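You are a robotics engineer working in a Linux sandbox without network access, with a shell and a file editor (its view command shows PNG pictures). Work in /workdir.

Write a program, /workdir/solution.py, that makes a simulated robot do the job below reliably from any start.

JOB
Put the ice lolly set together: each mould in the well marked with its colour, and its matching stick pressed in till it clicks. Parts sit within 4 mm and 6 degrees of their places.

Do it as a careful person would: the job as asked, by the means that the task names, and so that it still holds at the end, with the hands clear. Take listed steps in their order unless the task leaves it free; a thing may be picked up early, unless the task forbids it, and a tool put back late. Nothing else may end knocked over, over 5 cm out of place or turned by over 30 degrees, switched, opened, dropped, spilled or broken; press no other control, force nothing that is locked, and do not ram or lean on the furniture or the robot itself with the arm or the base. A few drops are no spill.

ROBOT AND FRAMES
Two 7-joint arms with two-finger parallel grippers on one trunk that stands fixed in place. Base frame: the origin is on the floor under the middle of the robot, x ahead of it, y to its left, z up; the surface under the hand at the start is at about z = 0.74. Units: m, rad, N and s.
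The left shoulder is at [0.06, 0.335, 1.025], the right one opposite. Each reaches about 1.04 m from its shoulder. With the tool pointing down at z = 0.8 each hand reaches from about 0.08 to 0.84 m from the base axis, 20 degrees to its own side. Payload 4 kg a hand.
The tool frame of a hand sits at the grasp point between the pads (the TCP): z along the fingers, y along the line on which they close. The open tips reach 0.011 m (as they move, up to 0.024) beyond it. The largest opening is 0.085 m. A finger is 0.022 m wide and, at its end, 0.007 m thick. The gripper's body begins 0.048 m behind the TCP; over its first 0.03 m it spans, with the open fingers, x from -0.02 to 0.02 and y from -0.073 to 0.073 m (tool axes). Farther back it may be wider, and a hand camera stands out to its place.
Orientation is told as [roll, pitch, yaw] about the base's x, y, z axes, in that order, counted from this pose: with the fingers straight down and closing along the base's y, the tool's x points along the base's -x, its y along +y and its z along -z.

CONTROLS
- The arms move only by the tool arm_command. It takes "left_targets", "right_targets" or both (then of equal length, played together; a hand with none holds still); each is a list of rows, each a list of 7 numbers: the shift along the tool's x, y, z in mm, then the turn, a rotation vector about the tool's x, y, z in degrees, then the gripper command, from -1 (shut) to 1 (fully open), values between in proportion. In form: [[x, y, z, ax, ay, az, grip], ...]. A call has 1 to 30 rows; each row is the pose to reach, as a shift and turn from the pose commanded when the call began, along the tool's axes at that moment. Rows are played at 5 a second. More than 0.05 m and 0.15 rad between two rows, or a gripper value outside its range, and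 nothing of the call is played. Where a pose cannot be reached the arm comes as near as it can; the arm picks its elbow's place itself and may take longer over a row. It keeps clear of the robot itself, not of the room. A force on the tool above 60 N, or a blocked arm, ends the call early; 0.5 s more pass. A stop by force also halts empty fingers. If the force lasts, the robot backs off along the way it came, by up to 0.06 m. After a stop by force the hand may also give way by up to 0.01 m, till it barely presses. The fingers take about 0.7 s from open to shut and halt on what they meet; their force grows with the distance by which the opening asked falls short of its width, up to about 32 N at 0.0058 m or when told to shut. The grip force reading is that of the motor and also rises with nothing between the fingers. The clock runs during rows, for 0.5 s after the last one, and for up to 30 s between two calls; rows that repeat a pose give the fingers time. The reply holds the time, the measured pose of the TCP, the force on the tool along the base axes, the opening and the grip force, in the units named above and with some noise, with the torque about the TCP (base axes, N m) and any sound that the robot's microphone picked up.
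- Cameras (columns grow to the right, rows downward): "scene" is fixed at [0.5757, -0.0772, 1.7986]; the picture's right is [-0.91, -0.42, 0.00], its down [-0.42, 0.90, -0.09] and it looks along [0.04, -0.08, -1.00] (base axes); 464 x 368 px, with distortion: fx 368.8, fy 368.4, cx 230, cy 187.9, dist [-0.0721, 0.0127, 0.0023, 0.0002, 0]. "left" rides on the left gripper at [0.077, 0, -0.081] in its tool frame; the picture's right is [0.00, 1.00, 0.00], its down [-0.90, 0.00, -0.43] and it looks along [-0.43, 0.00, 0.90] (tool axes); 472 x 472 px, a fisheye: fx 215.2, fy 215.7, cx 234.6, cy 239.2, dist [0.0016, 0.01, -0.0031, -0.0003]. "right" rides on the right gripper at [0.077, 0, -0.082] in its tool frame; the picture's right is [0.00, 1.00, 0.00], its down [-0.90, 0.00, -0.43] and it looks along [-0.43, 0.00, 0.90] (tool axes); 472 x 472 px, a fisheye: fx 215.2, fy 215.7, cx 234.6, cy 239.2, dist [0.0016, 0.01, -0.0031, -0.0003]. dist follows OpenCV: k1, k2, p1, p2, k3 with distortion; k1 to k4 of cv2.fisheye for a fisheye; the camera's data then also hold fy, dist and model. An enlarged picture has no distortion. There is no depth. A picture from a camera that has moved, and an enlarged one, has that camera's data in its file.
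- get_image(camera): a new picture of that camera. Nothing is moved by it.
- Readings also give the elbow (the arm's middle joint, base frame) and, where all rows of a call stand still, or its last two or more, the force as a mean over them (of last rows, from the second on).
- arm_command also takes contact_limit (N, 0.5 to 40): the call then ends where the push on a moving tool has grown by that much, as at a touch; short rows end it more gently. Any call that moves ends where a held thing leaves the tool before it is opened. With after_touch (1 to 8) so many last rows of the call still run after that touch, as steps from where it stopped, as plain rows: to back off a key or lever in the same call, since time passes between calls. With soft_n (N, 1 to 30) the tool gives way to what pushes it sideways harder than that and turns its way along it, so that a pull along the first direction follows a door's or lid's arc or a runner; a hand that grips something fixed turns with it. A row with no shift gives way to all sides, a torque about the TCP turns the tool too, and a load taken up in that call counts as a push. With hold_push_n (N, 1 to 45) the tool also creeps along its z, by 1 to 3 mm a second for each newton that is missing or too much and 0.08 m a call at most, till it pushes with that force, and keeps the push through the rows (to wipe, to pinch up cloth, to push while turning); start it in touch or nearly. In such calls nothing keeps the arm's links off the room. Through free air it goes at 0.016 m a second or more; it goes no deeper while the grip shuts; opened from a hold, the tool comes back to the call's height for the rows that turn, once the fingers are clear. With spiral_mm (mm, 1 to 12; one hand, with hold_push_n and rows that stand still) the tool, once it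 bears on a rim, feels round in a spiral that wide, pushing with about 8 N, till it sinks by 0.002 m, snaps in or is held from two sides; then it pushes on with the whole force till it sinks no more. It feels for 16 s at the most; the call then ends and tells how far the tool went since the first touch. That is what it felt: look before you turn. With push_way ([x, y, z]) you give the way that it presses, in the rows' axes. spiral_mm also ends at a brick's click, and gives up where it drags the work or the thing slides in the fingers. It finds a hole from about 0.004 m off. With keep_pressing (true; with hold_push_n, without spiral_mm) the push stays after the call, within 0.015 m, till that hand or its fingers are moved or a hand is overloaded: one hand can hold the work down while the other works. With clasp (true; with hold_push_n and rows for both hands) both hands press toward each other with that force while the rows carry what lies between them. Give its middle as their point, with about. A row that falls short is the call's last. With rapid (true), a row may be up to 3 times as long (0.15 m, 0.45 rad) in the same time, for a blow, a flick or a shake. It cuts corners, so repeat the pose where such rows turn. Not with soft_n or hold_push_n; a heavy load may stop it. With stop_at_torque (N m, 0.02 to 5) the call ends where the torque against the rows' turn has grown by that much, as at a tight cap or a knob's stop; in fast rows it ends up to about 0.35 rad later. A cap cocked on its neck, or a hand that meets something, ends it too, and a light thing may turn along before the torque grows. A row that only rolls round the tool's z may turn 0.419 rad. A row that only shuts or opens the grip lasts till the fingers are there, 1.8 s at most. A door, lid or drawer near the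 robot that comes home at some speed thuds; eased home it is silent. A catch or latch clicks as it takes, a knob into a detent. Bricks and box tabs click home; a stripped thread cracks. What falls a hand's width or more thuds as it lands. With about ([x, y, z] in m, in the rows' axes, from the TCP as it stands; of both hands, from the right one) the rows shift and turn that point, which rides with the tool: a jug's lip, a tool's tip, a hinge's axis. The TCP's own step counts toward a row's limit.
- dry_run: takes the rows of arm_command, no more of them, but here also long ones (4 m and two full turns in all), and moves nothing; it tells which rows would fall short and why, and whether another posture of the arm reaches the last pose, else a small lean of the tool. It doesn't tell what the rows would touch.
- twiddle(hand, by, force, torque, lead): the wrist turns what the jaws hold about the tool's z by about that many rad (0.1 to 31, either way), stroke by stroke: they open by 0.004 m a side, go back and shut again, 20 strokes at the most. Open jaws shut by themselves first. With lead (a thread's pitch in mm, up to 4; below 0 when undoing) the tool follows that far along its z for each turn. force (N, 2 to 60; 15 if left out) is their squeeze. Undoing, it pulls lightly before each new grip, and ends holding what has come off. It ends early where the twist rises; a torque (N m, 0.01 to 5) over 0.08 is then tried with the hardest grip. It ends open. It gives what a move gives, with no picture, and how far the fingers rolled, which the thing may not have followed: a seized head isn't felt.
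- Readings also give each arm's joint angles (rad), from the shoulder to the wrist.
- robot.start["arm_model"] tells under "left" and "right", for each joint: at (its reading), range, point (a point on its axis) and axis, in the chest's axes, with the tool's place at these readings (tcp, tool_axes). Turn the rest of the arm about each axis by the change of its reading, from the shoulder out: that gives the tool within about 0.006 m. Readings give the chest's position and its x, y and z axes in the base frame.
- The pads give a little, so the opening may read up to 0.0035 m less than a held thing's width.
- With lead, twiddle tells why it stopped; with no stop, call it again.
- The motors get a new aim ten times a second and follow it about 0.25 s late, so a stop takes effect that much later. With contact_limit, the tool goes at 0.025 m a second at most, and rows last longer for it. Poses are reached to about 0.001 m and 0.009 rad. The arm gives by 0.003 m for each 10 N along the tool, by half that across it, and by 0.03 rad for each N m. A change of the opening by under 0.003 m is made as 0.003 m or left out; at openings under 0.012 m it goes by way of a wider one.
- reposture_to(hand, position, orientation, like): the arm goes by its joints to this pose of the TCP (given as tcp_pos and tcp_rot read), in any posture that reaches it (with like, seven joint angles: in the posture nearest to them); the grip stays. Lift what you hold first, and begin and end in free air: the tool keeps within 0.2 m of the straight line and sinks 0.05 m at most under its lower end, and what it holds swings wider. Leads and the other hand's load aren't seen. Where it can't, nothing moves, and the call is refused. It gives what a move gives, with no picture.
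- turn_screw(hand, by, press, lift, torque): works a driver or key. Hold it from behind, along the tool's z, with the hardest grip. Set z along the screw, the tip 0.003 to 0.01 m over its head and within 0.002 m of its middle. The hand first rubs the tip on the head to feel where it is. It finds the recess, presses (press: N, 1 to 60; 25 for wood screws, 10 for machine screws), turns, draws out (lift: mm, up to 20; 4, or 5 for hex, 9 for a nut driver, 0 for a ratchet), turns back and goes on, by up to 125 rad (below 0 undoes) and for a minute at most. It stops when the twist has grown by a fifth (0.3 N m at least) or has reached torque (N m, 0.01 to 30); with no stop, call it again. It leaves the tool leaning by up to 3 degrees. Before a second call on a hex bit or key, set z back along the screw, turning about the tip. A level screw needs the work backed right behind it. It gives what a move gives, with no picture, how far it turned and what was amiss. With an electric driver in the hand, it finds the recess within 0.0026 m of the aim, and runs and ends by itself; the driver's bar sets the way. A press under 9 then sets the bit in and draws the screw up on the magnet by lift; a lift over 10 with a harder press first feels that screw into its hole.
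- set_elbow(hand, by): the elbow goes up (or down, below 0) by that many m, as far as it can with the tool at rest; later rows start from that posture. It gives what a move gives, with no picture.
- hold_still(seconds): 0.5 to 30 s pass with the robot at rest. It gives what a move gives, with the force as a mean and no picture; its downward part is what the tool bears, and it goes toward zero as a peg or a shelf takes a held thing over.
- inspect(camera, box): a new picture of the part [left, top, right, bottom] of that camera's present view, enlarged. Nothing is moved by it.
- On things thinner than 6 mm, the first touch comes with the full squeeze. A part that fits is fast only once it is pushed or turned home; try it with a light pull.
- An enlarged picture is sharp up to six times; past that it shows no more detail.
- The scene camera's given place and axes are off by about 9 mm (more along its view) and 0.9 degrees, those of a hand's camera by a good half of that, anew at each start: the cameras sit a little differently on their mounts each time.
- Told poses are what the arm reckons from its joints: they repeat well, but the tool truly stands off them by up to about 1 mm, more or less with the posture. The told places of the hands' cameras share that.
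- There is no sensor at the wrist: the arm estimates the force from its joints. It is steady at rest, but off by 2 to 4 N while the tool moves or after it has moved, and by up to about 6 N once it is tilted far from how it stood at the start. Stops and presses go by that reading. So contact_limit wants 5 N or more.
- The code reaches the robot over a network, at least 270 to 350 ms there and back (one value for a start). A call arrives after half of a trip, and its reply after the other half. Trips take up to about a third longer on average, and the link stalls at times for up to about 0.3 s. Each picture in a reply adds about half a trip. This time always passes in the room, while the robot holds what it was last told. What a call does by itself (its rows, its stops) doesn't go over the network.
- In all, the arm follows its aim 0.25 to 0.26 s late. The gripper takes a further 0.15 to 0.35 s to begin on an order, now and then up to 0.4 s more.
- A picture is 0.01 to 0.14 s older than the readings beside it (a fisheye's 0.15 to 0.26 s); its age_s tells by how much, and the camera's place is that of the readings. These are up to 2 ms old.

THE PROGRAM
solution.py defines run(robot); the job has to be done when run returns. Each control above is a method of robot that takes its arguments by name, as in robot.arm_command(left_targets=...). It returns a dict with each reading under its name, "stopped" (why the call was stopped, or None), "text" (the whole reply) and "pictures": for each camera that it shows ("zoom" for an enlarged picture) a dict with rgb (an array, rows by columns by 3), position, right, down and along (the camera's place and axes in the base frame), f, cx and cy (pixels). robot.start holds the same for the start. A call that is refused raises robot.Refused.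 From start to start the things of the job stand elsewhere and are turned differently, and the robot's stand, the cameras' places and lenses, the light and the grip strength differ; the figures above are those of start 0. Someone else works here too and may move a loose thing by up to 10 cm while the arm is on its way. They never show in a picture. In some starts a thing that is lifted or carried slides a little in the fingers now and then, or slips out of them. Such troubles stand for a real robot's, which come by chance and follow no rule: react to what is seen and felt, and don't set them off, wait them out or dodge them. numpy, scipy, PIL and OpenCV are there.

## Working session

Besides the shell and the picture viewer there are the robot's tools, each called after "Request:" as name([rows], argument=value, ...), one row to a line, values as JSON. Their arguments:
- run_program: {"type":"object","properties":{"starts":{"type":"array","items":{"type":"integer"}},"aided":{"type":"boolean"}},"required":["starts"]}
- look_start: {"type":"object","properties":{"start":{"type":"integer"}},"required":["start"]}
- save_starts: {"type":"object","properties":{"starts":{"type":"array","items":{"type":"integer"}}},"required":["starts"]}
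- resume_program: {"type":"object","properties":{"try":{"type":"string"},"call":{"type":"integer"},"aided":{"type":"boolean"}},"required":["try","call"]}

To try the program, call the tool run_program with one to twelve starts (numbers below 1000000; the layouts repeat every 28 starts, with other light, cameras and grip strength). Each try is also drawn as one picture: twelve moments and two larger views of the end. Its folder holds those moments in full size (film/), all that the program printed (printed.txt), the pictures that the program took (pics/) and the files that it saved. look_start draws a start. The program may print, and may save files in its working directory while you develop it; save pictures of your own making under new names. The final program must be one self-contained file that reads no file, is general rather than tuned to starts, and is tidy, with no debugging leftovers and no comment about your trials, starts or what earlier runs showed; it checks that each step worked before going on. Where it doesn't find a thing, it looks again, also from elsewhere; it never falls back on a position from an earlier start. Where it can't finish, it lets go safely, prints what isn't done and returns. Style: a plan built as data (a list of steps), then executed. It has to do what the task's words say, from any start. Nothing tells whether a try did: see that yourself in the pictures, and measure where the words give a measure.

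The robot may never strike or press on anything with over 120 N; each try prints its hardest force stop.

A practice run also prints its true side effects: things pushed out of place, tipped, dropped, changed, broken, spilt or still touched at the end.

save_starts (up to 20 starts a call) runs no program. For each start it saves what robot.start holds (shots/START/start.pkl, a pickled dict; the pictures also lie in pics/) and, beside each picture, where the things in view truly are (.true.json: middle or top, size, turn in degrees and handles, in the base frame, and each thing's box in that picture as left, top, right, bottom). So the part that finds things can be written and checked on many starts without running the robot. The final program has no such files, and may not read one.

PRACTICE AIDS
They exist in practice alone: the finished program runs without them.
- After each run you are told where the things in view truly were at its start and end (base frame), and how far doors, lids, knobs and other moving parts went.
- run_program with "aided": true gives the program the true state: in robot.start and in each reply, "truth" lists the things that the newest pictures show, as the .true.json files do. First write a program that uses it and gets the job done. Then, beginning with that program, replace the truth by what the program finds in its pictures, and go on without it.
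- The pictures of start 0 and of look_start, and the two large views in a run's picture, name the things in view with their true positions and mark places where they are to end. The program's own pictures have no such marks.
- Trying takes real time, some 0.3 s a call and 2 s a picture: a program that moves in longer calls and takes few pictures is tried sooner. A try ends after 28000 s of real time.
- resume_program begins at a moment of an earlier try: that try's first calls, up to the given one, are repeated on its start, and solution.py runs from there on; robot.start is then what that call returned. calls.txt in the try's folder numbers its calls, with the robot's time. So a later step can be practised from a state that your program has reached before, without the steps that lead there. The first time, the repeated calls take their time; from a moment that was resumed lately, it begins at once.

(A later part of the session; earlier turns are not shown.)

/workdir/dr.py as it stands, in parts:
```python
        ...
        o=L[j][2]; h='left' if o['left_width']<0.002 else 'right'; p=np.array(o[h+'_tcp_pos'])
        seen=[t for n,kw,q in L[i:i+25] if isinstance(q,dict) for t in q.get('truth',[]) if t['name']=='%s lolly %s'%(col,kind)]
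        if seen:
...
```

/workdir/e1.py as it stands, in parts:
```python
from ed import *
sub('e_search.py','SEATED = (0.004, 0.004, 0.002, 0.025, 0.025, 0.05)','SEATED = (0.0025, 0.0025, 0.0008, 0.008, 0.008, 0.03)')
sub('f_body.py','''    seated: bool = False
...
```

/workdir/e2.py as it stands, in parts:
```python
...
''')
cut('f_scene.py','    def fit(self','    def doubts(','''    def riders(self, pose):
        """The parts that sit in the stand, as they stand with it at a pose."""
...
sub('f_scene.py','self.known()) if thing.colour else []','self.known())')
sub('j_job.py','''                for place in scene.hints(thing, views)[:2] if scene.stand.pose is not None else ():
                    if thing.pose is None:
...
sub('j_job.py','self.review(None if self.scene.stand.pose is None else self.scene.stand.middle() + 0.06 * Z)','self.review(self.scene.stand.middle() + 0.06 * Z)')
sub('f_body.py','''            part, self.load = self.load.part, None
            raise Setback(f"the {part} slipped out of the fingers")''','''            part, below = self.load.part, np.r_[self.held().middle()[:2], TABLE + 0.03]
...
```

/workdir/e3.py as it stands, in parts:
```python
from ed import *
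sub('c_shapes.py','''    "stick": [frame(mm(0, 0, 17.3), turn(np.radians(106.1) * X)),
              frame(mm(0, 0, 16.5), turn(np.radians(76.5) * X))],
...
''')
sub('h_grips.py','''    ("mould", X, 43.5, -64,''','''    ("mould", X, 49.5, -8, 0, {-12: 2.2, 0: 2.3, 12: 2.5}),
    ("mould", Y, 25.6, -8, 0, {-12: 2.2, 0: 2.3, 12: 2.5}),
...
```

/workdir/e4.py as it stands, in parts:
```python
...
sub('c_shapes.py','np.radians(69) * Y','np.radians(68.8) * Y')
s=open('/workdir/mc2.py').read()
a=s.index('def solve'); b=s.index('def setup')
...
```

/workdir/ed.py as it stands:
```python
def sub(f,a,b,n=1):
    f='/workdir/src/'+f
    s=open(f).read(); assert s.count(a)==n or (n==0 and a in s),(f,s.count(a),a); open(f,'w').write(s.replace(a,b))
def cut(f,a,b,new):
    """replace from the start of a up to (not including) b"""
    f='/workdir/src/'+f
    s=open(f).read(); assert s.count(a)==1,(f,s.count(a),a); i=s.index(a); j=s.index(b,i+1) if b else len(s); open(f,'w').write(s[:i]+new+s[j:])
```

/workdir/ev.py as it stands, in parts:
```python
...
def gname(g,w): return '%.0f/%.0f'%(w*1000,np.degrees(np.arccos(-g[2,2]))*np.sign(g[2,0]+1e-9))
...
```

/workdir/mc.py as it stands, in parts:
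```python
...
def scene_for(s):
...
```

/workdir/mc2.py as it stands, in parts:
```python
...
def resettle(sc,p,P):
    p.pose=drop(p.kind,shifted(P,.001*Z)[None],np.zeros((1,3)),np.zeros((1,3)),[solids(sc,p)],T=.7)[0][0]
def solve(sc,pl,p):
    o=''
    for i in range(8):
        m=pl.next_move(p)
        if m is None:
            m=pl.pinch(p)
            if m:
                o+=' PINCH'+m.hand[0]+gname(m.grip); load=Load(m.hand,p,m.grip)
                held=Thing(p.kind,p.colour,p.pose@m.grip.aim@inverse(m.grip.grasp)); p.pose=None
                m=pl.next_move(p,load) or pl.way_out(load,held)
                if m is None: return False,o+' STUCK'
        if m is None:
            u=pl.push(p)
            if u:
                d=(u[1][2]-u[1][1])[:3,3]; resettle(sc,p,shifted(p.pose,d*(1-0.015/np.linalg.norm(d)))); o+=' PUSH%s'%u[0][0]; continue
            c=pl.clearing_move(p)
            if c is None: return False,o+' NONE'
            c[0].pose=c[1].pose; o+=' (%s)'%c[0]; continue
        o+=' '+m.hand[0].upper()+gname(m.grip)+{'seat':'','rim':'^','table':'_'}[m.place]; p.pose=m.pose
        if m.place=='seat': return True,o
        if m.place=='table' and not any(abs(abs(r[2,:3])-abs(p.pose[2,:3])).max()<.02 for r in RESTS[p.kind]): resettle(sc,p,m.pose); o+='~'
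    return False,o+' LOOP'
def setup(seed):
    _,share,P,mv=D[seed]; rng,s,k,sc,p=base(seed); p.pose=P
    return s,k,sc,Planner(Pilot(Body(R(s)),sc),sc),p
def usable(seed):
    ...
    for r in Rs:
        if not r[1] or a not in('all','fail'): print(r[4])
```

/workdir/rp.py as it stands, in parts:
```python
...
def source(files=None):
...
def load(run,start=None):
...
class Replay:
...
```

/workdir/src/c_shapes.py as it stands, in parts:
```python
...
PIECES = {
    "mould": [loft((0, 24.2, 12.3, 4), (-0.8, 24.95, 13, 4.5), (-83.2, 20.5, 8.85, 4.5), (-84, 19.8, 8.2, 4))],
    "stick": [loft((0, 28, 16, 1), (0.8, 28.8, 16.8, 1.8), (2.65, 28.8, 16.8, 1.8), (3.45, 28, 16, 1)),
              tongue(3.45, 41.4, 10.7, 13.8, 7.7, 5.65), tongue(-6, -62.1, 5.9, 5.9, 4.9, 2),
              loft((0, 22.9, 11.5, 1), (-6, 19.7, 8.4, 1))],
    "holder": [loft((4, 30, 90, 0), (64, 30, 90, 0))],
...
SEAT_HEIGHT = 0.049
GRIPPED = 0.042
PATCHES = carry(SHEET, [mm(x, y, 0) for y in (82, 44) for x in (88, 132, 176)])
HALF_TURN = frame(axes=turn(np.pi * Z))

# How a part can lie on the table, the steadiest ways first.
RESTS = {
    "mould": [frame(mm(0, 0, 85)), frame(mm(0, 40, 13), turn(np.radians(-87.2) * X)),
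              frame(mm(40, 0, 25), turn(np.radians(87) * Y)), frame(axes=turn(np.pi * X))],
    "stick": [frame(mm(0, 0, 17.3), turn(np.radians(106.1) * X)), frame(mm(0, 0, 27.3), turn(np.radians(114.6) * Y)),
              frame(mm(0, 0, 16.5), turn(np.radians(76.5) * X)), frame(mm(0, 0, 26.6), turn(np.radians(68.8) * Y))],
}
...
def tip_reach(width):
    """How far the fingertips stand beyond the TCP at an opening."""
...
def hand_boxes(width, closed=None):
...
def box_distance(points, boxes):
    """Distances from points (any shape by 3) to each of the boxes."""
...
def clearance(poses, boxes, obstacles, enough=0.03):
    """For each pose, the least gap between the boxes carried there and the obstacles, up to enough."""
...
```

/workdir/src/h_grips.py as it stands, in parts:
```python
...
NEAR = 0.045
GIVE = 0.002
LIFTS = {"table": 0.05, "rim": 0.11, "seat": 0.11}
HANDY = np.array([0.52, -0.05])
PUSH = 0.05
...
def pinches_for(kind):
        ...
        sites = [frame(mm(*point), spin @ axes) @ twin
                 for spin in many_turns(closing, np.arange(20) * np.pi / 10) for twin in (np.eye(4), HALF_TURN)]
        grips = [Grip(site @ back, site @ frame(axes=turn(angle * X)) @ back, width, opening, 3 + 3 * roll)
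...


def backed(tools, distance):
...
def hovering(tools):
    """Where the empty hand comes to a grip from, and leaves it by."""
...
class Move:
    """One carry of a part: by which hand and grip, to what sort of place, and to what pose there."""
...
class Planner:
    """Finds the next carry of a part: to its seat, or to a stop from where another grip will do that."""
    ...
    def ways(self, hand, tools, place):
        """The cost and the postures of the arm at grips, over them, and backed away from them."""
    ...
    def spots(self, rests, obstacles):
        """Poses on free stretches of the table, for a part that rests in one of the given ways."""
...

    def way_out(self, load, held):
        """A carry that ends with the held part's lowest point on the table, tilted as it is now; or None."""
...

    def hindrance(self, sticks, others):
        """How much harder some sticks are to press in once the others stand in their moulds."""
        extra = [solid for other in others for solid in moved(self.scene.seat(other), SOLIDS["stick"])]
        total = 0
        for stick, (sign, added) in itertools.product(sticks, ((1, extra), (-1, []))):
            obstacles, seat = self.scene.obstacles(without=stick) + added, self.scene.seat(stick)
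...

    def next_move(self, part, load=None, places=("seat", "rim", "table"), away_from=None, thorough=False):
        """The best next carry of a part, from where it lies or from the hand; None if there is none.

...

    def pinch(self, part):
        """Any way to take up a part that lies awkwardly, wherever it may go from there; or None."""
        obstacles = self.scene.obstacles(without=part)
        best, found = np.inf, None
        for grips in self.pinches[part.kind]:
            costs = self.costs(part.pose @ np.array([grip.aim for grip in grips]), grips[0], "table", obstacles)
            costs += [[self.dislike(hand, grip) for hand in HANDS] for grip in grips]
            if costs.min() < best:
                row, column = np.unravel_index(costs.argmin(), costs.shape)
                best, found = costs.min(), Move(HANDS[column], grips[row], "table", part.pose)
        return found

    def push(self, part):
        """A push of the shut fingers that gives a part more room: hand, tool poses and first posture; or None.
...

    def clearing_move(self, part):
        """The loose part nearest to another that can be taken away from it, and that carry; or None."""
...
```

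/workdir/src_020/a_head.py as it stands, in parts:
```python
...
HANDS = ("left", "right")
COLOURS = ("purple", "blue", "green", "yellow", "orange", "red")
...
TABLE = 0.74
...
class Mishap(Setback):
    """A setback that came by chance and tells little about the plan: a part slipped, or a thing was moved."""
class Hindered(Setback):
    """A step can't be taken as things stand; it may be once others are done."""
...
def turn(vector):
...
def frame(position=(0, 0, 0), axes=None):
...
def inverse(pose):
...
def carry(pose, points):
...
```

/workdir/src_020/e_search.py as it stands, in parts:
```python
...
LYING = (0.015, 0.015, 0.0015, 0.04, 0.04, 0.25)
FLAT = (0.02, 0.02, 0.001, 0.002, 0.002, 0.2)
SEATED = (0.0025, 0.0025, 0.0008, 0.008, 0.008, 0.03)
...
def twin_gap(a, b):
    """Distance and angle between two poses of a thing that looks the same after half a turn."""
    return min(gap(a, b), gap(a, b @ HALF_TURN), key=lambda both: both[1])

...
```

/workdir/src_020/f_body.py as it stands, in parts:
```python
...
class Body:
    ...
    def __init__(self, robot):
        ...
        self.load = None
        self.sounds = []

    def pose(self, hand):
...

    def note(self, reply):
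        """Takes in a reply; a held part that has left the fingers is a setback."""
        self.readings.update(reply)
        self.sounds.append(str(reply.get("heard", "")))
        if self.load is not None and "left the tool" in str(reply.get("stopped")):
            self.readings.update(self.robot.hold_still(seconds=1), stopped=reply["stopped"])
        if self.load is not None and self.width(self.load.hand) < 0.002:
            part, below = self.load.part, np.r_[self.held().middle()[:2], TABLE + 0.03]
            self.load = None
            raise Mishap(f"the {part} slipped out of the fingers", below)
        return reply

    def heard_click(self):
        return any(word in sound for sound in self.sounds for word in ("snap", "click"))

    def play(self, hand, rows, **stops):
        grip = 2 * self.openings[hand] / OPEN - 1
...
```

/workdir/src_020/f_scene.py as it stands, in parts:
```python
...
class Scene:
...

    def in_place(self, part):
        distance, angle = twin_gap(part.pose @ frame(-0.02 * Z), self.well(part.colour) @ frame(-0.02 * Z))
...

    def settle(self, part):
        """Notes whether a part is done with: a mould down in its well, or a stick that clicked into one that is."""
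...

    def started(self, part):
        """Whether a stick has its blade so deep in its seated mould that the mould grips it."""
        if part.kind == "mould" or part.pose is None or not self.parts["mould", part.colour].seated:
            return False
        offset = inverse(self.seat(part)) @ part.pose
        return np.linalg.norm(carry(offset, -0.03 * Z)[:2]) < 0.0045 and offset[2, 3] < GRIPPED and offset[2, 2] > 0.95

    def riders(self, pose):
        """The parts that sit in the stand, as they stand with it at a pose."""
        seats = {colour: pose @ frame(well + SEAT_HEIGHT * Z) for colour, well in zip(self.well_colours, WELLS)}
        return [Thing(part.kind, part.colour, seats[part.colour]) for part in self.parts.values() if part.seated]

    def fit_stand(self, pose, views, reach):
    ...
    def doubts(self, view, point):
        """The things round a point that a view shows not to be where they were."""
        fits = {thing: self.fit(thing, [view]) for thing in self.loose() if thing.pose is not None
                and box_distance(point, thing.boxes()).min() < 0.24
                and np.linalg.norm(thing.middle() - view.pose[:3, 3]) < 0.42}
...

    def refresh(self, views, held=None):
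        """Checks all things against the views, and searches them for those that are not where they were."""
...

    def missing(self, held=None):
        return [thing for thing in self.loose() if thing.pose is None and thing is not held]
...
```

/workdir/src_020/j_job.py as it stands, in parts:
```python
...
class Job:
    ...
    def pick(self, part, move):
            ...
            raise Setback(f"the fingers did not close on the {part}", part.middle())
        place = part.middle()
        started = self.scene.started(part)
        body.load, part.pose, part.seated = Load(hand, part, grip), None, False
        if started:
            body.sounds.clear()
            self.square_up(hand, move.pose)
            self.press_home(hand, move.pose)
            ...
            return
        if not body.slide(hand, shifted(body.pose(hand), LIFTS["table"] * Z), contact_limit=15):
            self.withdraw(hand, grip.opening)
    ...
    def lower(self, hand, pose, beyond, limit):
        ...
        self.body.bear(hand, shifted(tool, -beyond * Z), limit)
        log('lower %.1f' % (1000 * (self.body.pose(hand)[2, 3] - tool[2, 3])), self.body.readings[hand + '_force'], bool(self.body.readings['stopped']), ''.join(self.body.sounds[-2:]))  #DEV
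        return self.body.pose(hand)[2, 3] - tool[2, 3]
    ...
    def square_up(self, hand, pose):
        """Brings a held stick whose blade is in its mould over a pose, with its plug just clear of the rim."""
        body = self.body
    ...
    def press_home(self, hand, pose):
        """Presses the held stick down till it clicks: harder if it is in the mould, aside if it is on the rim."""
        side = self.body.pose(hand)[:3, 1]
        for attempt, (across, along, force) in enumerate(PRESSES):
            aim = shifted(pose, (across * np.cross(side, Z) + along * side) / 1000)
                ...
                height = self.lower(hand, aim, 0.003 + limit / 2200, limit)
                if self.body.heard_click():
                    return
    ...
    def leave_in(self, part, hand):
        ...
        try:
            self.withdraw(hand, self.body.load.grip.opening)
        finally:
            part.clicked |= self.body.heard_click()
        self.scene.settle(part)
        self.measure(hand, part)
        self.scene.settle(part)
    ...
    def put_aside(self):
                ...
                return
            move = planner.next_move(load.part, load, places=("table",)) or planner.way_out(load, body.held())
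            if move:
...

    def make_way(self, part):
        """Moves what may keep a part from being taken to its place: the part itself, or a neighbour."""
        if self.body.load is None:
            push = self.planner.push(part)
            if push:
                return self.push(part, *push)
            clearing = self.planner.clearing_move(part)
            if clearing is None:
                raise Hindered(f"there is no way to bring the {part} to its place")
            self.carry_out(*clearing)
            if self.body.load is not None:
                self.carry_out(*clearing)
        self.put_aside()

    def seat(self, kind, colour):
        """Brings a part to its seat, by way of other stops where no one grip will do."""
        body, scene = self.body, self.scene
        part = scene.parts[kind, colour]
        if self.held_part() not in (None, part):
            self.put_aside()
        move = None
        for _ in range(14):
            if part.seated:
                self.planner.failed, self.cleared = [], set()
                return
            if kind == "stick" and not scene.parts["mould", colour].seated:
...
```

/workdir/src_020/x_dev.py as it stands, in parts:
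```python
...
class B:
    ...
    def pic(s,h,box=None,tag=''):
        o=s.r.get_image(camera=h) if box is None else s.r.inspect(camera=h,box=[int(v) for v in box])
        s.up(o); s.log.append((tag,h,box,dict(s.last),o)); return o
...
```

```bash
cd /workdir && cat > t20.py <<'EOF'
from mc2 import *
old=pickle.load(open('v/mc2.pkl','rb')); seeds=[s for s,r in old.items() if not r[1]]
def one(seed):
    s,k,sc,pl,p=setup(seed); ob=sc.obstacles(without=p); res=[]
    best=dict(geo=-1,reach=-1,vert=-1,tight=-1); what=''
    for G in pl.pinches[p.kind]:
        T=p.pose@np.array([g.aim for g in G]); T=T[T[:,2,2]<-.1]
        if not len(T): continue
        g=G[0]; b=hand_boxes(g.opening,g.width)
        path=np.stack([*(backed(T,x) for x in (0,.015,.03,NEAR)),hovering(T),*(shifted(T,u*Z) for u in(.02,.045,.075))],1)
        c=clearance(path,b,ob,.008); ok=np.isfinite([pl.ways(h,T,'table')[0] for h in HANDS]).any(0)
        c2=clearance(path,hand_boxes(g.opening-.004,g.width),ob,.008)
        best['geo']=max(best['geo'],c.min(1).max())
        if ok.any():
            if c.min(1)[ok].max()>best['reach']: what='%.0f/%.1f'%(g.width*1000,(g.cost-3)/3)
            best['reach']=max(best['reach'],c.min(1)[ok].max()); best['vert']=max(best['vert'],c[ok][:,[0,5,6,7]].min(1).max()); best['tight']=max(best['tight'],c2.min(1)[ok].max())
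    return '%d %s %s %s'%(seed,p.kind,usable(seed),what)+' '+str({k:round(float(v)*1000,1) for k,v in best.items()})
for r in Pool(2).map(one,seeds): print(r)
EOF
python3 t20.py
```

```text
58 mould near 44/0.3 {'geo': -3.0, 'reach': -3.7, 'vert': -3.7, 'tight': -2.7}
4 stick up 4/0.6 {'geo': 3.4, 'reach': -0.1, 'vert': -0.1, 'tight': 0.3}
81 stick up 34/0.0 {'geo': 6.5, 'reach': -2.3, 'vert': -2.3, 'tight': -2.3}
144 stick near 4/0.6 {'geo': 0.2, 'reach': 0.2, 'vert': 0.2, 'tight': 0.2}
175 stick near 28/0.3 {'geo': 8.0, 'reach': 0.6, 'vert': 0.6, 'tight': 1.2}
202 stick up 4/0.0 {'geo': -4.4, 'reach': -6.9, 'vert': -6.9, 'tight': -6.5}
284 stick up 34/0.3 {'geo': 0.3, 'reach': 0.3, 'vert': 0.3, 'tight': 0.3}
295 stick near 58/0.3 {'geo': 6.5, 'reach': -14.8, 'vert': -14.8, 'tight': -14.8}
304 mould up 19/0.6 {'geo': 0.3, 'reach': 0.3, 'vert': 0.3, 'tight': 0.3}
319 mould near 49/0.0 {'geo': -4.6, 'reach': -6.6, 'vert': -6.6, 'tight': -6.6}
323 mould near 19/0.6 {'geo': 8.0, 'reach': -4.1, 'vert': -4.1, 'tight': -4.1}
347 stick side  {'geo': -10.0, 'reach': -1000.0, 'vert': -1000.0, 'tight': -1000.0}
368 stick up 28/0.3 {'geo': 8.0, 'reach': 8.0, 'vert': 8.0, 'tight': 8.0}
393 stick up 12/0.0 {'geo': -4.5, 'reach': -4.5, 'vert': -4.5, 'tight': -3.7}
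469 mould near 49/0.0 {'geo': -1.7, 'reach': -1.7, 'vert': -1.7, 'tight': -1.1}
471 stick up 28/0.0 {'geo': -2.3, 'reach': -2.3, 'vert': -2.3, 'tight': -2.3}
496 stick up 34/0.3 {'geo': -1.6, 'reach': -1.6, 'vert': -1.6, 'tight': -1.4}
562 stick up 58/0.0 {'geo': -6.7, 'reach': -6.7, 'vert': -6.7, 'tight': -5.5}
586 stick up 4/0.6 {'geo': -0.7, 'reach': -0.7, 'vert': -0.7, 'tight': -0.7}
675 mould near 49/0.3 {'geo': 4.9, 'reach': -1.4, 'vert': -1.4, 'tight': -0.9}
643 stick up 12/0.3 {'geo': 1.0, 'reach': 0.4, 'vert': 0.4, 'tight': 0.5}
662 stick up 28/0.3 {'geo': -1.7, 'reach': -1.9, 'vert': -1.9, 'tight': -1.5}
695 stick up 58/0.0 {'geo': -6.5, 'reach': -9.4, 'vert': -9.4, 'tight': -9.4}
696 stick near 12/0.6 {'geo': 6.6, 'reach': -1.9, 'vert': -1.9, 'tight': -1.6}
707 stick up 4/0.3 {'geo': -7.8, 'reach': -7.8, 'vert': -7.8, 'tight': -7.8}
737 stick up 34/0.0 {'geo': -0.9, 'reach': -0.9, 'vert': -0.9, 'tight': -0.9}
779 stick near 28/0.3 {'geo': 0.0, 'reach': 0.0, 'vert': 0.0, 'tight': 0.5}
792 stick up 12/0.3 {'geo': -3.2, 'reach': -3.2, 'vert': -3.2, 'tight': -2.7}
827 stick up 12/0.0 {'geo': -4.9, 'reach': -6.7, 'vert': -6.7, 'tight': -4.9}
1012 mould near 49/0.3 {'geo': -4.4, 'reach': -8.4, 'vert': -8.4, 'tight': -6.5}
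966 stick up 34/0.0 {'geo': -2.4, 'reach': -2.4, 'vert': -2.4, 'tight': -2.4}
989 stick up 12/0.0 {'geo': 0.2, 'reach': 0.2, 'vert': 0.2, 'tight': 0.3}
1050 stick up 34/0.3 {'geo': -0.4, 'reach': -0.4, 'vert': -0.4, 'tight': -0.4}
1060 stick up 4/0.0 {'geo': -2.7, 'reach': -2.7, 'vert': -2.7, 'tight': -2.7}
1064 stick up 4/0.0 {'geo': -2.9, 'reach': -2.9, 'vert': -2.9, 'tight': -2.9}
1104 stick up 4/0.3 {'geo': -6.1, 'reach': -6.1, 'vert': -6.1, 'tight': -5.1}
```

```bash
cd /workdir && cat > e5.py <<'EOF'
from ed import *
cut('h_grips.py','    def way_out(','    def hindrance','''    def way_out(self, load):
        """A carry that ends with the held part as low as the grip allows, though it may then topple; or None."""
        obstacles, grasp = self.scene.obstacles(), load.grip.grasp
        held = carry(inverse(grasp), np.concatenate(PIECES[load.part.kind]))
        ends = np.vstack([held, tip_reach(0) * Z + 0.013 * X, tip_reach(0) * Z - 0.013 * X])
        tools = [leaning((0, 0, 0), 0, lean) for lean in (-0.6, 0, 0.5, 0.9)]
        rests = [shifted(tool, -carry(tool, ends)[:, 2].min() * Z) @ inverse(grasp) for tool in tools]
        poses = np.reshape(self.spots(rests, obstacles), (-1, 4, 4))
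        costs = self.costs(poses @ grasp, load.grip, "table", obstacles, GIVE)[:, HANDS.index(load.hand)]
        costs += 100 * (poses[:, 2, 3] - TABLE)
        return Move(load.hand, load.grip, "table", poses[costs.argmin()]) if np.isfinite(costs).any() else None

    def seat_cost(self, part, grips, added=()):
        """The least cost of leaving a part in its seat with one of some grips, with some obstacles added."""
        obstacles, seat = [*self.scene.obstacles(without=part), *added], self.scene.seat(part)
        return min(grip.cost + self.costs((seat @ grip.grasp)[None], grip, "seat", obstacles).min() for grip in grips)

''')
cut('h_grips.py','        total = 0\n        for stick, (sign','    def next_move','''        grips = self.grips["stick"][:6]
        return sum(min(self.seat_cost(stick, grips, extra), 4) - min(self.seat_cost(stick, grips), 4)
                   for stick in sticks)

''')
sub('h_grips.py','    def pinch(self, part):','    def pinch(self, part, slack=0.0):')
sub('h_grips.py','''            costs = self.costs(part.pose @ np.array([grip.aim for grip in grips]), grips[0], "table", obstacles)
''','''            aims = part.pose @ np.array([grip.aim for grip in grips])
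            costs = self.costs(aims, grips[0], "table", obstacles, slack)
''')
cut('h_grips.py','    def clearing_move',None,'''    def clearing_move(self, part, seated=False):
        """The nearest loose part or seated mould that can be taken away from a part, and that carry; or None."""
        scene = self.scene
        others = [other for other in scene.parts.values() if other is not part and other in scene.watched()
                  and other.seated == seated and not (other.kind == "stick" and scene.started(other))]
        distances = [box_distance(other.corners(), part.boxes()).min() for other in others]
        for i in np.argsort(distances):
            near = distances[i] < (0.03 if seated else 0.11)
            move = near and self.next_move(others[i], places=("table",), away_from=part)
            if move:
                return others[i], move
        return None


''')
# ---- scene
cut('f_scene.py','    def in_place','    def settle','''    def watched(self):
        """The loose things whose places are known; a mould that has its stick in it is watched by that stick."""
        return [thing for thing in self.loose() if thing.pose is not None
                and not (thing.kind == "mould" and self.started(self.parts["stick", thing.colour]))]

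    def in_place(self, part):
        distance, angle = twin_gap(part.pose @ frame(-0.02 * Z), self.well(part.colour) @ frame(-0.02 * Z))
        return distance < 0.007 and angle < np.radians(10) and part.pose[2, 2] > np.cos(np.radians(5))

''')
cut('f_scene.py','    def started','    def riders','''    def started(self, part):
        """Whether a part is so far into its seat that it only has to be set straight and pushed down.

        That holds for a mould that leans in its well, and for a stick that its mould grips."""
        if part.pose is None or part.kind == "stick" and not self.parts["mould", part.colour].seated:
            return False
        offset = inverse(self.seat(part)) @ part.pose
        aside, lean = np.linalg.norm(carry(offset, -0.045 * Z)[:2]), np.linalg.norm(offset[:2, 2])
        return (offset[2, 2] > 0.94 and aside < 0.0045 + 0.01 * lean
                and offset[2, 3] < (GRIPPED if part.kind == "stick" else 0.02))

''')
sub('f_scene.py','''for thing in self.loose() if thing.pose is not None
                and box_distance(point''','''for thing in self.watched()
                if box_distance(point''')
cut('f_scene.py','    def refresh(self','    def missing','''    def find_in_mould(self, stick, views):
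        """Looks for a stick in its mould, and for the two in their well, where they may lean."""
        mould, well = self.parts["mould", stick.colour], self.well(stick.colour)
        others, views = self.known(without=mould), nearest(views, Thing("stick", pose=well))
        hole = well @ frame(-SEAT_HEIGHT * Z)
        fits = [fit_pose({stick.colour: PIECES["stick"] + [piece - height * Z for piece in PIECES["mould"]]}, views,
                         hole @ frame(axes=turn(0.2 * lean)) @ frame((SEAT_HEIGHT + height) * Z), LEANING, 0.008, others)
                for height in (0, 0.008, 0.016, 0.028) for lean in (0 * X, X, -X, Y, -Y)]
        best = max(fits, key=lambda fit: fit.agree)
        log('in mould', stick, best, well)  #DEV
        if best.holds(0.75, 0.3):
            stick.pose, mould.pose, mould.seated = best.pose, well, True

    def recheck(self, things, views):
        """Corrects the poses of things, and forgets those that the views deny; tells whether there were any."""
        for thing in things:
            fit = self.fit(thing, nearest(views, thing))
            if fit.fails():
                thing.pose, thing.seated = None, False
            elif fit.holds(0.7, 0.2):
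                thing.pose = fit.pose
        return any(thing.pose is None for thing in things)

    def find_missing(self, views, held):
        for thing in self.missing(held):
            if thing.kind == "stick" and self.parts["mould", thing.colour].seated:
                self.find_in_mould(thing, views)
        for colour in ("wood", *COLOURS):
            while wanted := [thing for thing in self.missing(held) if thing.colour == colour]:
                found = search(sorted({thing.kind for thing in wanted}), colour, views, self.known())
                if found is None:
                    break
                next(thing for thing in wanted if thing.kind == found[0]).pose = found[1].pose

    def refresh(self, views, held=None):
        """Checks all things against the views, and searches them for those that are not where they were.

        The seated moulds come last, since a stick that lies on one spoils its outline till it is found."""
        self.stand_lost = not self.refresh_stand(nearest(views, self.stand))
        if self.stand_lost:
            return
        if self.leaflet.pose is None:
            self.leaflet.pose = find_leaflet(views, self.well_colours)
        moulds = [part for part in self.parts.values() if part.kind == "mould" and part.seated]
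        self.recheck([thing for thing in self.watched() if thing not in (self.stand, *moulds)], views)
        self.find_missing(views, held)
        if self.recheck([thing for thing in self.watched() if thing in moulds], views):
            self.find_missing(views, held)
        for part in self.parts.values():
            self.settle(part)

''')
sub('e_search.py','''FLAT = (''','''LEANING = (0.01, 0.01, 0.004, 0.15, 0.15, 0.08)
FLAT = (''')
# ---- clicks
sub('f_body.py','''        self.sounds = []
''','''        self.last_taken = None
''')
cut('f_body.py','    def note(self','    def play','''    def note(self, reply):
        """Takes in a reply. A click is the last taken part's; a held part that has left the fingers is a setback."""
        self.readings.update(reply)
        if self.last_taken and any(word in str(reply.get("heard")) for word in ("snap", "click")):
            self.last_taken.clicked = True
        if self.load is not None and "left the tool" in str(reply.get("stopped")):
            self.note(self.robot.hold_still(seconds=1))
            self.readings["stopped"] = reply["stopped"]
        if self.load is not None and self.width(self.load.hand) < 0.002:
            part, below = self.load.part, np.r_[self.held().middle()[:2], TABLE + 0.03]
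            self.load = None
            raise Mishap(f"the {part} slipped out of the fingers", below)
        return reply

''')
cut('j_job.py','        place = part.middle()\n','        if not body.slide(hand, shifted(body.pose(hand), LIFTS["table"]','''        place, started = part.middle(), self.scene.started(part)
        seat = min((self.scene.seat(part) @ twin for twin in TWINS), key=lambda pose: gap(pose, part.pose)[1])
        body.load, body.last_taken = Load(hand, part, grip), part
        part.pose, part.seated = None, False
        if started and move.place == "seat":
            self.square_up(hand, seat)
            self.press_home(hand, seat)
            self.leave_in(part, hand)
            return
        part.clicked = False
''')
sub('j_job.py',", ''.join(self.body.sounds[-2:]))  #DEV",", self.body.load.part.clicked)  #DEV")
sub('j_job.py','''        """Brings a held stick whose blade is in its mould over a pose, with its plug just clear of the rim."""''','''        """Brings a held part that is started in its seat straight over a pose, a stick's plug just clear of the rim."""''')
sub('j_job.py','''        """Presses the held stick down till it clicks: harder if it is in the mould, aside if it is on the rim."""
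        side = self.body.pose(hand)[:3, 1]
''','''        """Presses the held part down, a stick till it clicks: harder if it is in the mould, aside if on the rim."""
        part, side = self.held_part(), self.body.pose(hand)[:3, 1]
''')
sub('j_job.py','                if self.body.heard_click():','                if part.clicked or part.kind == "mould":')
sub('j_job.py','''        try:
            self.withdraw(hand, self.body.load.grip.opening)
        finally:
            part.clicked |= self.body.heard_click()
''','''        self.withdraw(hand, self.body.load.grip.opening)
''')
sub('j_job.py','''            body.sounds.clear()
''','')
sub('j_job.py','planner.way_out(load, body.held())','planner.way_out(load)')
cut('j_job.py','    def make_way','    def seat(self','''    def make_way(self, part):
        """Deals with a part that no usual grip takes to its place: takes it up anyhow, or gives it more room."""
        planner = self.planner
        if self.body.load is not None:
            return self.put_aside()
        if not self.scene.started(part) and np.isfinite(planner.seat_cost(part, planner.grips[part.kind])):
            if move := planner.pinch(part):
                return self.carry_out(part, move)
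            if push := planner.push(part):
                return self.push(part, *push)
            if clearing := planner.clearing_move(part):
                return self.clear_away(*clearing)
            if move := planner.pinch(part, SQUEEZE):
                return self.carry_out(part, move)
            if clearing := planner.clearing_move(part, seated=True):
                return self.clear_away(*clearing)
        raise Hindered(f"there is no way to bring the {part} to its place")

    def clear_away(self, part, move):
        self.carry_out(part, move)
        if self.body.load is not None:
            self.carry_out(part, move)
        self.put_aside()

''')
sub('h_grips.py','GIVE = 0.002\n','GIVE = 0.002\nSQUEEZE = 0.0035\n')
sub('c_shapes.py','HALF_TURN = frame(axes=turn(np.pi * Z))\n','TWINS = (np.eye(4), frame(axes=turn(np.pi * Z)))\n')
sub('h_grips.py','for twin in (np.eye(4), HALF_TURN)]','for twin in TWINS]',2)
sub('e_search.py','min(gap(a, b), gap(a, b @ HALF_TURN), key','min((gap(a, b @ twin) for twin in TWINS), key')
EOF
python3 e5.py; grep -n "HALF_TURN\|sounds\|heard_click" src/[a-w]*.py; ./build.sh dev
```

```text
2195 solution.py
```

```bash
cd /workdir && cat > e6.py <<'EOF'
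from ed import *
cut('f_scene.py','    def find_in_mould','    def recheck','''    def find_in_mould(self, stick, views):
        """Looks for a stick in its mould, and for the two in their well, where they may lean."""
        mould, well = self.parts["mould", stick.colour], self.well(stick.colour)
        others, views = self.known(without=mould), nearest(views, Thing("stick", pose=well))
        if not any(view.paint_at(view.project(well[:3, 3])) == PAINT[stick.colour] for view in views):
            return
        fits = []
        for height, lean in itertools.product((0, 0.008, 0.016, 0.028), (0 * X, X, -X, Y, -Y)):
            pieces = PIECES["stick"] + [piece - height * Z for piece in PIECES["mould"]]
            guess = well @ frame(-SEAT_HEIGHT * Z, turn(0.2 * lean)) @ frame((SEAT_HEIGHT + height) * Z)
            fits.append(fit_pose({stick.colour: pieces}, views, guess, LEANING, 0.008, others))
        best = max(fits, key=lambda fit: fit.agree)
        log('in mould', stick, best, well)  #DEV
        if best.holds(0.75, 0.3):
            stick.pose, mould.pose, mould.seated = best.pose, well, True

''')
sub('f_scene.py','if thing.kind == "stick" and self.parts["mould", thing.colour].seated:','if thing.kind == "stick":')
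EOF
python3 e6.py; cat > off.py <<'EOF'
"""offline: present code on recorded pictures. prep(run,start) -> job after the preparation; views(job,L,a,b)"""
from rp import *
exec(source())
import time,sys
def prep(run,start):
    r=Replay(run,start); job=Job(r)
    try:
        for s in PREPARATION[:3]: attempt(job,s)
        attempt(job,('locate',))
    except End as e: print(e)
    return job,r.L
def views(job,L,a,b):
    out=[]
    for n,kw,o in L[a:b+1]:
        if n=='get_image':
            h=kw['camera']; job.body.readings.update(o)
            class Rb:
                def get_image(s,camera): return o
            job.body.robot=Rb(); out.append(job.body.look(h))
    return out
def truth(L,upto):
    T={}
    for n,kw,o in L[:upto+1]:
        if isinstance(o,dict):
            for t in o.get('truth',[]): T[t['name']]=t
    return T
def set_seated(job,T):
    sc=job.scene
    for p in sc.parts.values():
        t=T.get('%s lolly %s'%(p.colour,p.kind)); w=sc.well(p.colour)
        if t and np.linalg.norm(np.array(t['centre'][:2])-w[:2,3])<.02 and t['tilt']<20: p.pose,p.seated,p.clicked=w,True,True
def report(job,T,names):
    sc=job.scene
    for p in sc.parts.values():
        if p.colour in names:
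            t=T['%s lolly %s'%(p.colour,p.kind)]
            if p.pose is None: print('  ',p,None,t['centre'],t['tilt']); continue
            c=carry(p.pose,[0,0,-.0425 if p.kind=='mould' else -.010])
            print('  ',p,'seated' if p.seated else 'started' if sc.started(p) else '','err',((c-t['centre'])*1000).round(1),'tilt %.0f/%.0f'%(np.degrees(np.arccos(min(1,p.pose[2,2]))),t['tilt']))
EOF
cat > t21.py <<'EOF'
from off import *
for start,a,b,col in [(399177,329,342,'purple'),(399177,832,846,'yellow'),(435980,659,672,'red'),(305480,664,677,'orange')]:
    job,L=prep(21,start); T=truth(L,b); set_seated(job,T); sc=job.scene
    p=sc.parts['stick',col]; p.pose,p.seated,p.clicked=None,False,False
    V=views(job,L,a,b); del LOG[:]; t=time.process_time(); sc.refresh(V); print(start,len(V),'%.1fs'%(time.process_time()-t),[l for l in LOG if 'in mould' in l]); report(job,T,[col])
    sc.refresh(V); report(job,T,[col])
    for k in RESTS:
        p=sc.parts[k,col]
        if p.pose is not None and not p.seated and sc.started(p): m=job.planner.next_move(p,None,('seat',)); del LOG[:]; log('move',m); print(LOG)
EOF
python3 t21.py
```

```text
Traceback (most recent call last):
  File "<string>", line 2134, in attempt
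  File "<string>", line 1742, in survey
  File "<string>", line 1717, in sweep
  File "<string>", line 1366, in make_room_for
  File "<string>", line 1362, in park
  File "<string>", line 1357, in travel
  File "<string>", line 1284, in glide
NameError: name 'log' is not defined. Did you mean: 'leg'?

During handling of the above exception, another exception occurred:

Traceback (most recent call last):
  File "/workdir/t21.py", line 3, in <module>
    job,L=prep(21,start); T=truth(L,b); set_seated(job,T); sc=job.scene
          ~~~~^^^^^^^^^^
  File "/workdir/off.py", line 8, in prep
    for s in PREPARATION[:3]: attempt(job,s)
                              ~~~~~~~^^^^^^^
  File "<string>", line 2138, in attempt
NameError: name 'traceback' is not defined. Did you forget to import 'traceback'?
```

```bash
cd /workdir && sed -i "s|^import time,sys|import time,sys,traceback\nexec(open('/workdir/src/x_rec.py').read().split('_print=print')[0])|" off.py && python3 t21.py
```

```text
399177 3 2.4s ['[0] in mould purple stick seen 0.55 agree 0.91 bare 0.00 d [0.9 1.  1.2] r [0.  0.6 0.2]']
   purple mould seated err [ 0.1 -0.1  0.6] tilt 0/0
   purple stick started err [0.9 0.9 0.2] tilt 1/1
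   purple mould seated err [ 0.2 -0.1  0.6] tilt 0/0
   purple stick started err [0.9 1.  0.2] tilt 1/1
['[0] move right 28/-30 seat [ 0.636 -0.262]']
399177 3 2.3s ['[0] in mould yellow stick seen 0.55 agree 0.93 bare 0.00 d [-11.4   4.1   3.9] r [ -4.4 -11.7  -0.2]']
   yellow mould seated err [ 4.  -0.4 -3.2] tilt 0/13
   yellow stick started err [0.6 1.  0.3] tilt 12/13
   yellow mould seated err [ 4.  -0.3 -3.3] tilt 0/13
   yellow stick started err [0.8 0.9 0.3] tilt 13/13
['[0] move right 28/-30 seat [ 0.613 -0.323]']
435980 3 2.0s ['[0] in mould red stick seen 0.58 agree 0.92 bare 0.03 d [ 0.2 -8.7  9.5] r [7.9 0.2 0. ]']
   red mould seated err [ 0.3  2.  -0.5] tilt 0/8
   red stick started err [ 0.5  0.7 -0.4] tilt 8/8
   red mould seated err [ 0.3  2.1 -0.5] tilt 0/8
   red stick started err [ 0.7  0.5 -0.1] tilt 8/8
['[0] move left 28/-30 seat [ 0.487 -0.255]']
305480 3 2.0s ['[0] in mould orange stick seen 0.55 agree 0.50 bare 0.33 d [ -9.7 -18.4  26.5] r [14.  -7.6 -1. ]']
   orange mould started err [-0.8 -0.5 -0.6] tilt 12/14
   orange stick  err [ 0.5  1.  -0.3] tilt 69/68
   orange mould started err [-0.6 -0.3 -0.5] tilt 13/14
   orange stick  err [ 0.5  1.  -0.2] tilt 69/68
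['[0] move None']
```

```bash
cd /workdir && cat > e7.py <<'EOF'
from ed import *
sub('h_grips.py','''        """Any way to take up a part that lies awkwardly, wherever it may go from there; or None."""
        obstacles = self.scene.obstacles(without=part)
''','''        """Any way to get hold of a part that lies awkwardly, wherever it may go from there; or None."""
        obstacles, place = self.scene.obstacles(without=part), "seat" if self.scene.started(part) else "table"
''')
sub('h_grips.py','grips[row], "table", part.pose)','grips[row], place, part.pose)')
cut('j_job.py','        if not self.scene.started(part) and np.isfinite','        raise Hindered(f"there is no way to bring','''        if self.scene.started(part):
            if move := planner.pinch(part, SQUEEZE):
                return self.carry_out(part, move)
        elif np.isfinite(planner.seat_cost(part, planner.grips[part.kind])):
            if move := planner.pinch(part):
                return self.carry_out(part, move)
            if push := planner.push(part):
                return self.push(part, *push)
            if clearing := planner.clearing_move(part):
                return self.clear_away(*clearing)
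            if move := planner.pinch(part, SQUEEZE):
                return self.carry_out(part, move)
            if clearing := planner.clearing_move(part, seated=True):
                return self.clear_away(*clearing)
''')
EOF
python3 e7.py; cat > t22.py <<'EOF'
"""leaning moulds / units among finished neighbours"""
from phys import *
def one(seed):
    rng=np.random.default_rng(seed); s=seed%28; sc=scene_for(s); pl=Planner(Pilot(Body(R(s)),sc),sc)
    far=sc.stand.pose[0,1]>0; order=list(COLOURS if far else COLOURS[3:]+COLOURS[:3]); k=rng.integers(6)
    for c in COLOURS: q=sc.parts['mould',c]; q.pose=sc.well(c); q.seated=True
    for c in order[:k]: q=sc.parts['stick',c]; q.pose=sc.well(c); q.seated=True
    c=rng.choice(order); kind='stick' if c in order[:k] or rng.random()<.3 else 'mould'; p=sc.parts[kind,c]
    ax=[X,-X,X,-X,Y,-Y][rng.integers(6)]
    p.pose=sc.well(c)@frame(-SEAT_HEIGHT*Z,turn(.23*ax))@frame((SEAT_HEIGHT+.002)*Z); p.seated=False
    assert sc.started(p)
    m=pl.next_move(p,None,('seat',)); how='usual'
    if m is None: m=pl.pinch(p,SQUEEZE); how='pinch'
    if m is None: return kind,'NONE',(seed,k,c,ax)
    o=[b for t in sc.known(without=p) for b in t.boxes()]; seat=sc.seat(p)
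    return kind,how,(seed,gname(m.grip),round(1000*float(clearance(seat@m.grip.grasp,hand_boxes(m.grip.opening),o)),1))
import collections
Rs=Pool(2).map(one,range(168),1); print(collections.Counter(r[:2] for r in Rs))
for r in Rs:
    if r[1]!='usual': print(r)
EOF
time python3 t22.py
```

```text
Counter({('stick', 'usual'): 95, ('mould', 'usual'): 68, ('mould', 'pinch'): 5})
('mould', 'pinch', (4, '24/36', -8.0))
('mould', 'pinch', (66, '24/54', 15.4))
('mould', 'pinch', (87, '24/18s32', -0.2))
('mould', 'pinch', (93, '24/-72', 15.4))
('mould', 'pinch', (96, '46/-72', -2.2))
real	1m11.477s
user	2m19.315s
sys	0m1.702s
```

```bash
cd /workdir && python3 - <<'EOF'
s=open('/workdir/mc2.py').read()
a=s.index('def solve'); b=s.index('def setup')
s=s[:a]+'''def solve(sc,pl,p):
    o=''
    for i in range(8):
        m=pl.next_move(p)
        if m is None:
            m=pl.pinch(p); tag=' PINCH'
            if m is None:
                u=pl.push(p)
                if u:
                    d=(u[1][2]-u[1][1])[:3,3]; resettle(sc,p,shifted(p.pose,d*(1-0.015/np.linalg.norm(d)))); o+=' PUSH%s'%u[0][0]; continue
                c=pl.clearing_move(p)
                if c is None: m=pl.pinch(p,SQUEEZE); tag=' SQUEEZE'
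                if m is None:
                    c=c or pl.clearing_move(p,True)
                    if c is None: return False,o+' NONE'
                    o+=' (%s%s)'%(c[0],'!'*c[0].seated); c[0].pose=c[1].pose; c[0].seated=False; resettle(sc,p,p.pose); continue
            o+=tag+m.hand[0]+gname(m.grip); load=Load(m.hand,p,m.grip); p.pose=None
            m=pl.next_move(p,load) or pl.way_out(load)
            if m is None: return False,o+' STUCK'
        o+=' '+m.hand[0].upper()+gname(m.grip)+{'seat':'','rim':'^','table':'_'}[m.place]; p.pose=m.pose
        if m.place=='seat': return True,o
        if m.place=='table' and not any(abs(abs(r[2,:3])-abs(p.pose[2,:3])).max()<.02 for r in RESTS[p.kind]): resettle(sc,p,m.pose); o+='~'
    return False,o+' LOOP'
'''+s[b:]
s=s.replace("if not r[1] or a not in('all','fail')","if not r[1] or a!='all'")
open('/workdir/mc2.py','w').write(s)
EOF
(time python3 mc2.py fail) > v/mc2_2.txt 2>&1; cut -c1-190 v/mc2_2.txt; python3 -c "
import pickle,collections,re
R=pickle.load(open('/workdir/v/mc2.pkl','rb'))
print(collections.Counter(m for r in R.values() for m in re.findall(r'(?:PINCH|SQUEEZE)[lr](\d+)',r[4])))"
```

```text
('mould', 'free') 1 ok 0 failed
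('mould', 'near') 215 ok 3 failed
('mould', 'side') 23 ok 0 failed
('mould', 'up') 61 ok 0 failed
('stick', 'free') 33 ok 0 failed
('stick', 'near') 359 ok 1 failed
('stick', 'side') 59 ok 1 failed
('stick', 'up') 133 ok 1 failed
58 L2 k3 mould near xyz [ 0.79 -0.07  0.75] up [0. 1. 0.] near 16 stand: (orange mould) NONE 2s
4 L4 k10 stick up xyz [ 0.75 -0.17  0.81] up [-0.8 -0.4 -0.5] near 0 mould: SQUEEZEl4/162s17 L4/162s17_ L12/75^ L28/-50 10s
81 L25 k6 stick up xyz [ 0.66 -0.13  0.81] up [ 0.9 -0.1  0.4] near 0 mould: (red stick) PINCHl34/-18s17 L34/-18s17 3s
144 L4 k7 stick near xyz [ 0.75 -0.25  0.76] up [ 0.  -1.  -0.2] near 0 stand: SQUEEZEr28/108s17 R28/108s17_ L28/-58 2s
175 L7 k10 stick near xyz [0.78 0.26 0.77] up [-0.   0.8 -0.6] near 0 holder: SQUEEZEl28/126s17 L28/126s17_ L28/-50 2s
202 L6 k7 stick up xyz [ 0.69 -0.07  0.79] up [ 1.   0.2 -0.1] near 0 stand: (purple mould!) PINCHl4/126s17 L4/126s17_ R12/75 11s
284 L4 k7 stick up xyz [ 0.67 -0.17  0.81] up [-0.6 -0.6 -0.5] near 0 stand: SQUEEZEr12/162 R12/162_ L28/-58 2s
295 L15 k7 stick near xyz [ 0.87 -0.05  0.76] up [-0.   0.9 -0.5] near 0 leaflet: NONE 1s
304 L24 k4 mould up xyz [ 0.61 -0.12  0.8 ] up [-1.   0.   0.1] near 0 stand: SQUEEZEr19/-90 R19/-90_ R26/-36 8s
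319 L11 k5 mould near xyz [ 0.71 -0.03  0.75] up [0. 1. 0.] near 9 stand: NONE 0s
323 L15 k4 mould near xyz [ 0.87 -0.02  0.77] up [-0.1  0.8 -0.5] near 0 leaflet: (yellow mould!) PINCHl44/162 L44/162_~ R44/133_ L50/-36 11s
347 L11 k10 stick side xyz [ 0.98 -0.89  0.77] up [ 0.9 -0.  -0.4] near 433 holder: NONE 1s
368 L4 k11 stick up xyz [ 0.76 -0.18  0.85] up [-0.9 -0.3  0.3] near 0 mould: PINCHr28/0 R28/0_~ L28/-75 9s
393 L1 k10 stick up xyz [ 0.55 -0.14  0.81] up [ 1.   0.3 -0. ] near 0 mould: (red mould!) PINCHr12/36 R12/36 4s
469 L21 k0 mould near xyz [ 0.72 -0.03  0.75] up [0. 1. 0.] near 2 mould: (red mould) (purple stick) SQUEEZEr49/54 R49/54 4s
471 L23 k7 stick up xyz [ 0.47 -0.2   0.81] up [-0.9 -0.   0.4] near 0 mould: SQUEEZEl28/0 L28/0_~ R28/-58 9s
496 L20 k7 stick up xyz [ 0.6  -0.23  0.81] up [-0.9 -0.   0.4] near 0 mould: SQUEEZEr34/72s17 R34/72s17^ R28/-30 2s
562 L2 k7 stick up xyz [0.63 0.   0.8 ] up [ 0.  -1.  -0.3] near 0 mould: (green mould!) (red mould!) L28/-50 9s
586 L26 k10 stick up xyz [ 0.7  -0.09  0.83] up [ 0.1 -1.   0.1] near 0 mould: SQUEEZEr12/90 R12/90_ R28/-50 2s
675 L3 k3 mould near xyz [ 0.82 -0.23  0.75] up [ 0. -1.  0.] near 16 stand: SQUEEZEr49/-108s17 R49/-108s17_ R50/-36_ R26/-25 4s
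643 L27 k9 stick up xyz [ 0.71 -0.07  0.84] up [ 0.5 -0.9  0.1] near 0 stick: SQUEEZEr28/108 R28/108_ R28/-50 2s
662 L18 k8 stick up xyz [ 0.57 -0.28  0.82] up [-0.1 -0.9  0.4] near 0 mould: SQUEEZEr28/72s17 R28/72s17 1s
695 L23 k6 stick up xyz [ 0.46 -0.22  0.8 ] up [-0.  -1.   0.2] near 0 mould: (blue stick) (blue mould!) PINCHr12/-72s32 R12/-72s32 7s
696 L24 k8 stick near xyz [0.84 0.01 0.76] up [ 0.  -1.  -0.3] near 0 leaflet: SQUEEZEl12/-90s32 L12/-90s32_ L28/-58 2s
707 L7 k7 stick up xyz [ 0.6  -0.18  0.8 ] up [-0.  -1.  -0.3] near 0 mould: (yellow mould!) (orange mould!) PINCHl4/90s32 L4/90s32_ L12/75 17s
737 L9 k7 stick up xyz [ 0.57 -0.29  0.81] up [ 1.  -0.  -0.1] near 0 mould: SQUEEZEr34/90 R34/90_ L12/-55 7s
779 L23 k10 stick near xyz [ 0.48 -0.22  0.8 ] up [0. 0. 1.] near 0 stand: SQUEEZEl12/-18 L12/-18 2s
792 L8 k10 stick up xyz [ 0.56 -0.06  0.81] up [ 0.9 -0.   0.5] near 0 stand: (orange mould!) PINCHl4/-90s17 L4/-90s17_ L12/-75^ R28/-30 12s
827 L15 k6 stick up xyz [0.78 0.01 0.81] up [ 0.9 -0.   0.4] near 0 mould: (purple mould!) PINCHl4/126 L4/126_ R12/-55^ L28/-50 12s
1012 L4 k4 mould near xyz [ 0.77 -0.06  0.75] up [-0.  1.  0.] near 7 stand: NONE 0s
966 L14 k10 stick up xyz [ 0.66 -0.15  0.81] up [ 0.9  0.4 -0.1] near 0 mould: SQUEEZEl34/-90 L34/-90_ L12/-55^ L28/-50 11s
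989 L9 k10 stick up xyz [ 0.57 -0.27  0.81] up [-0.8  0.   0.6] near 0 stand: SQUEEZEr12/54 R12/54^ R28/-30 1s
1050 L14 k8 stick up xyz [ 0.67 -0.14  0.81] up [0.7 0.6 0.4] near 0 mould: SQUEEZEr34/-54s17 R34/-54s17^ L28/-50 1s
1060 L24 k6 stick up xyz [ 0.61 -0.11  0.81] up [0.9 0.  0.4] near 0 stand: SQUEEZEl4/-108 L4/-108_ L12/-55 8s
1064 L0 k10 stick up xyz [ 0.49 -0.17  0.81] up [ 0.9  0.  -0.4] near 0 stand: SQUEEZEr4/-108 R4/-108_ R12/-55^ L28/-30 9s
1104 L12 k11 stick up xyz [ 0.64 -0.24  0.82] up [-0.6 -0.6 -0.5] near 0 mould: NONE 1s

real	1m52.197s
user	3m29.113s
sys	0m5.935s
Counter({'34': 30, '12': 28, '4': 27, '28': 13, '49': 7, '19': 7, '44': 2, '46': 2, '24': 2})
```

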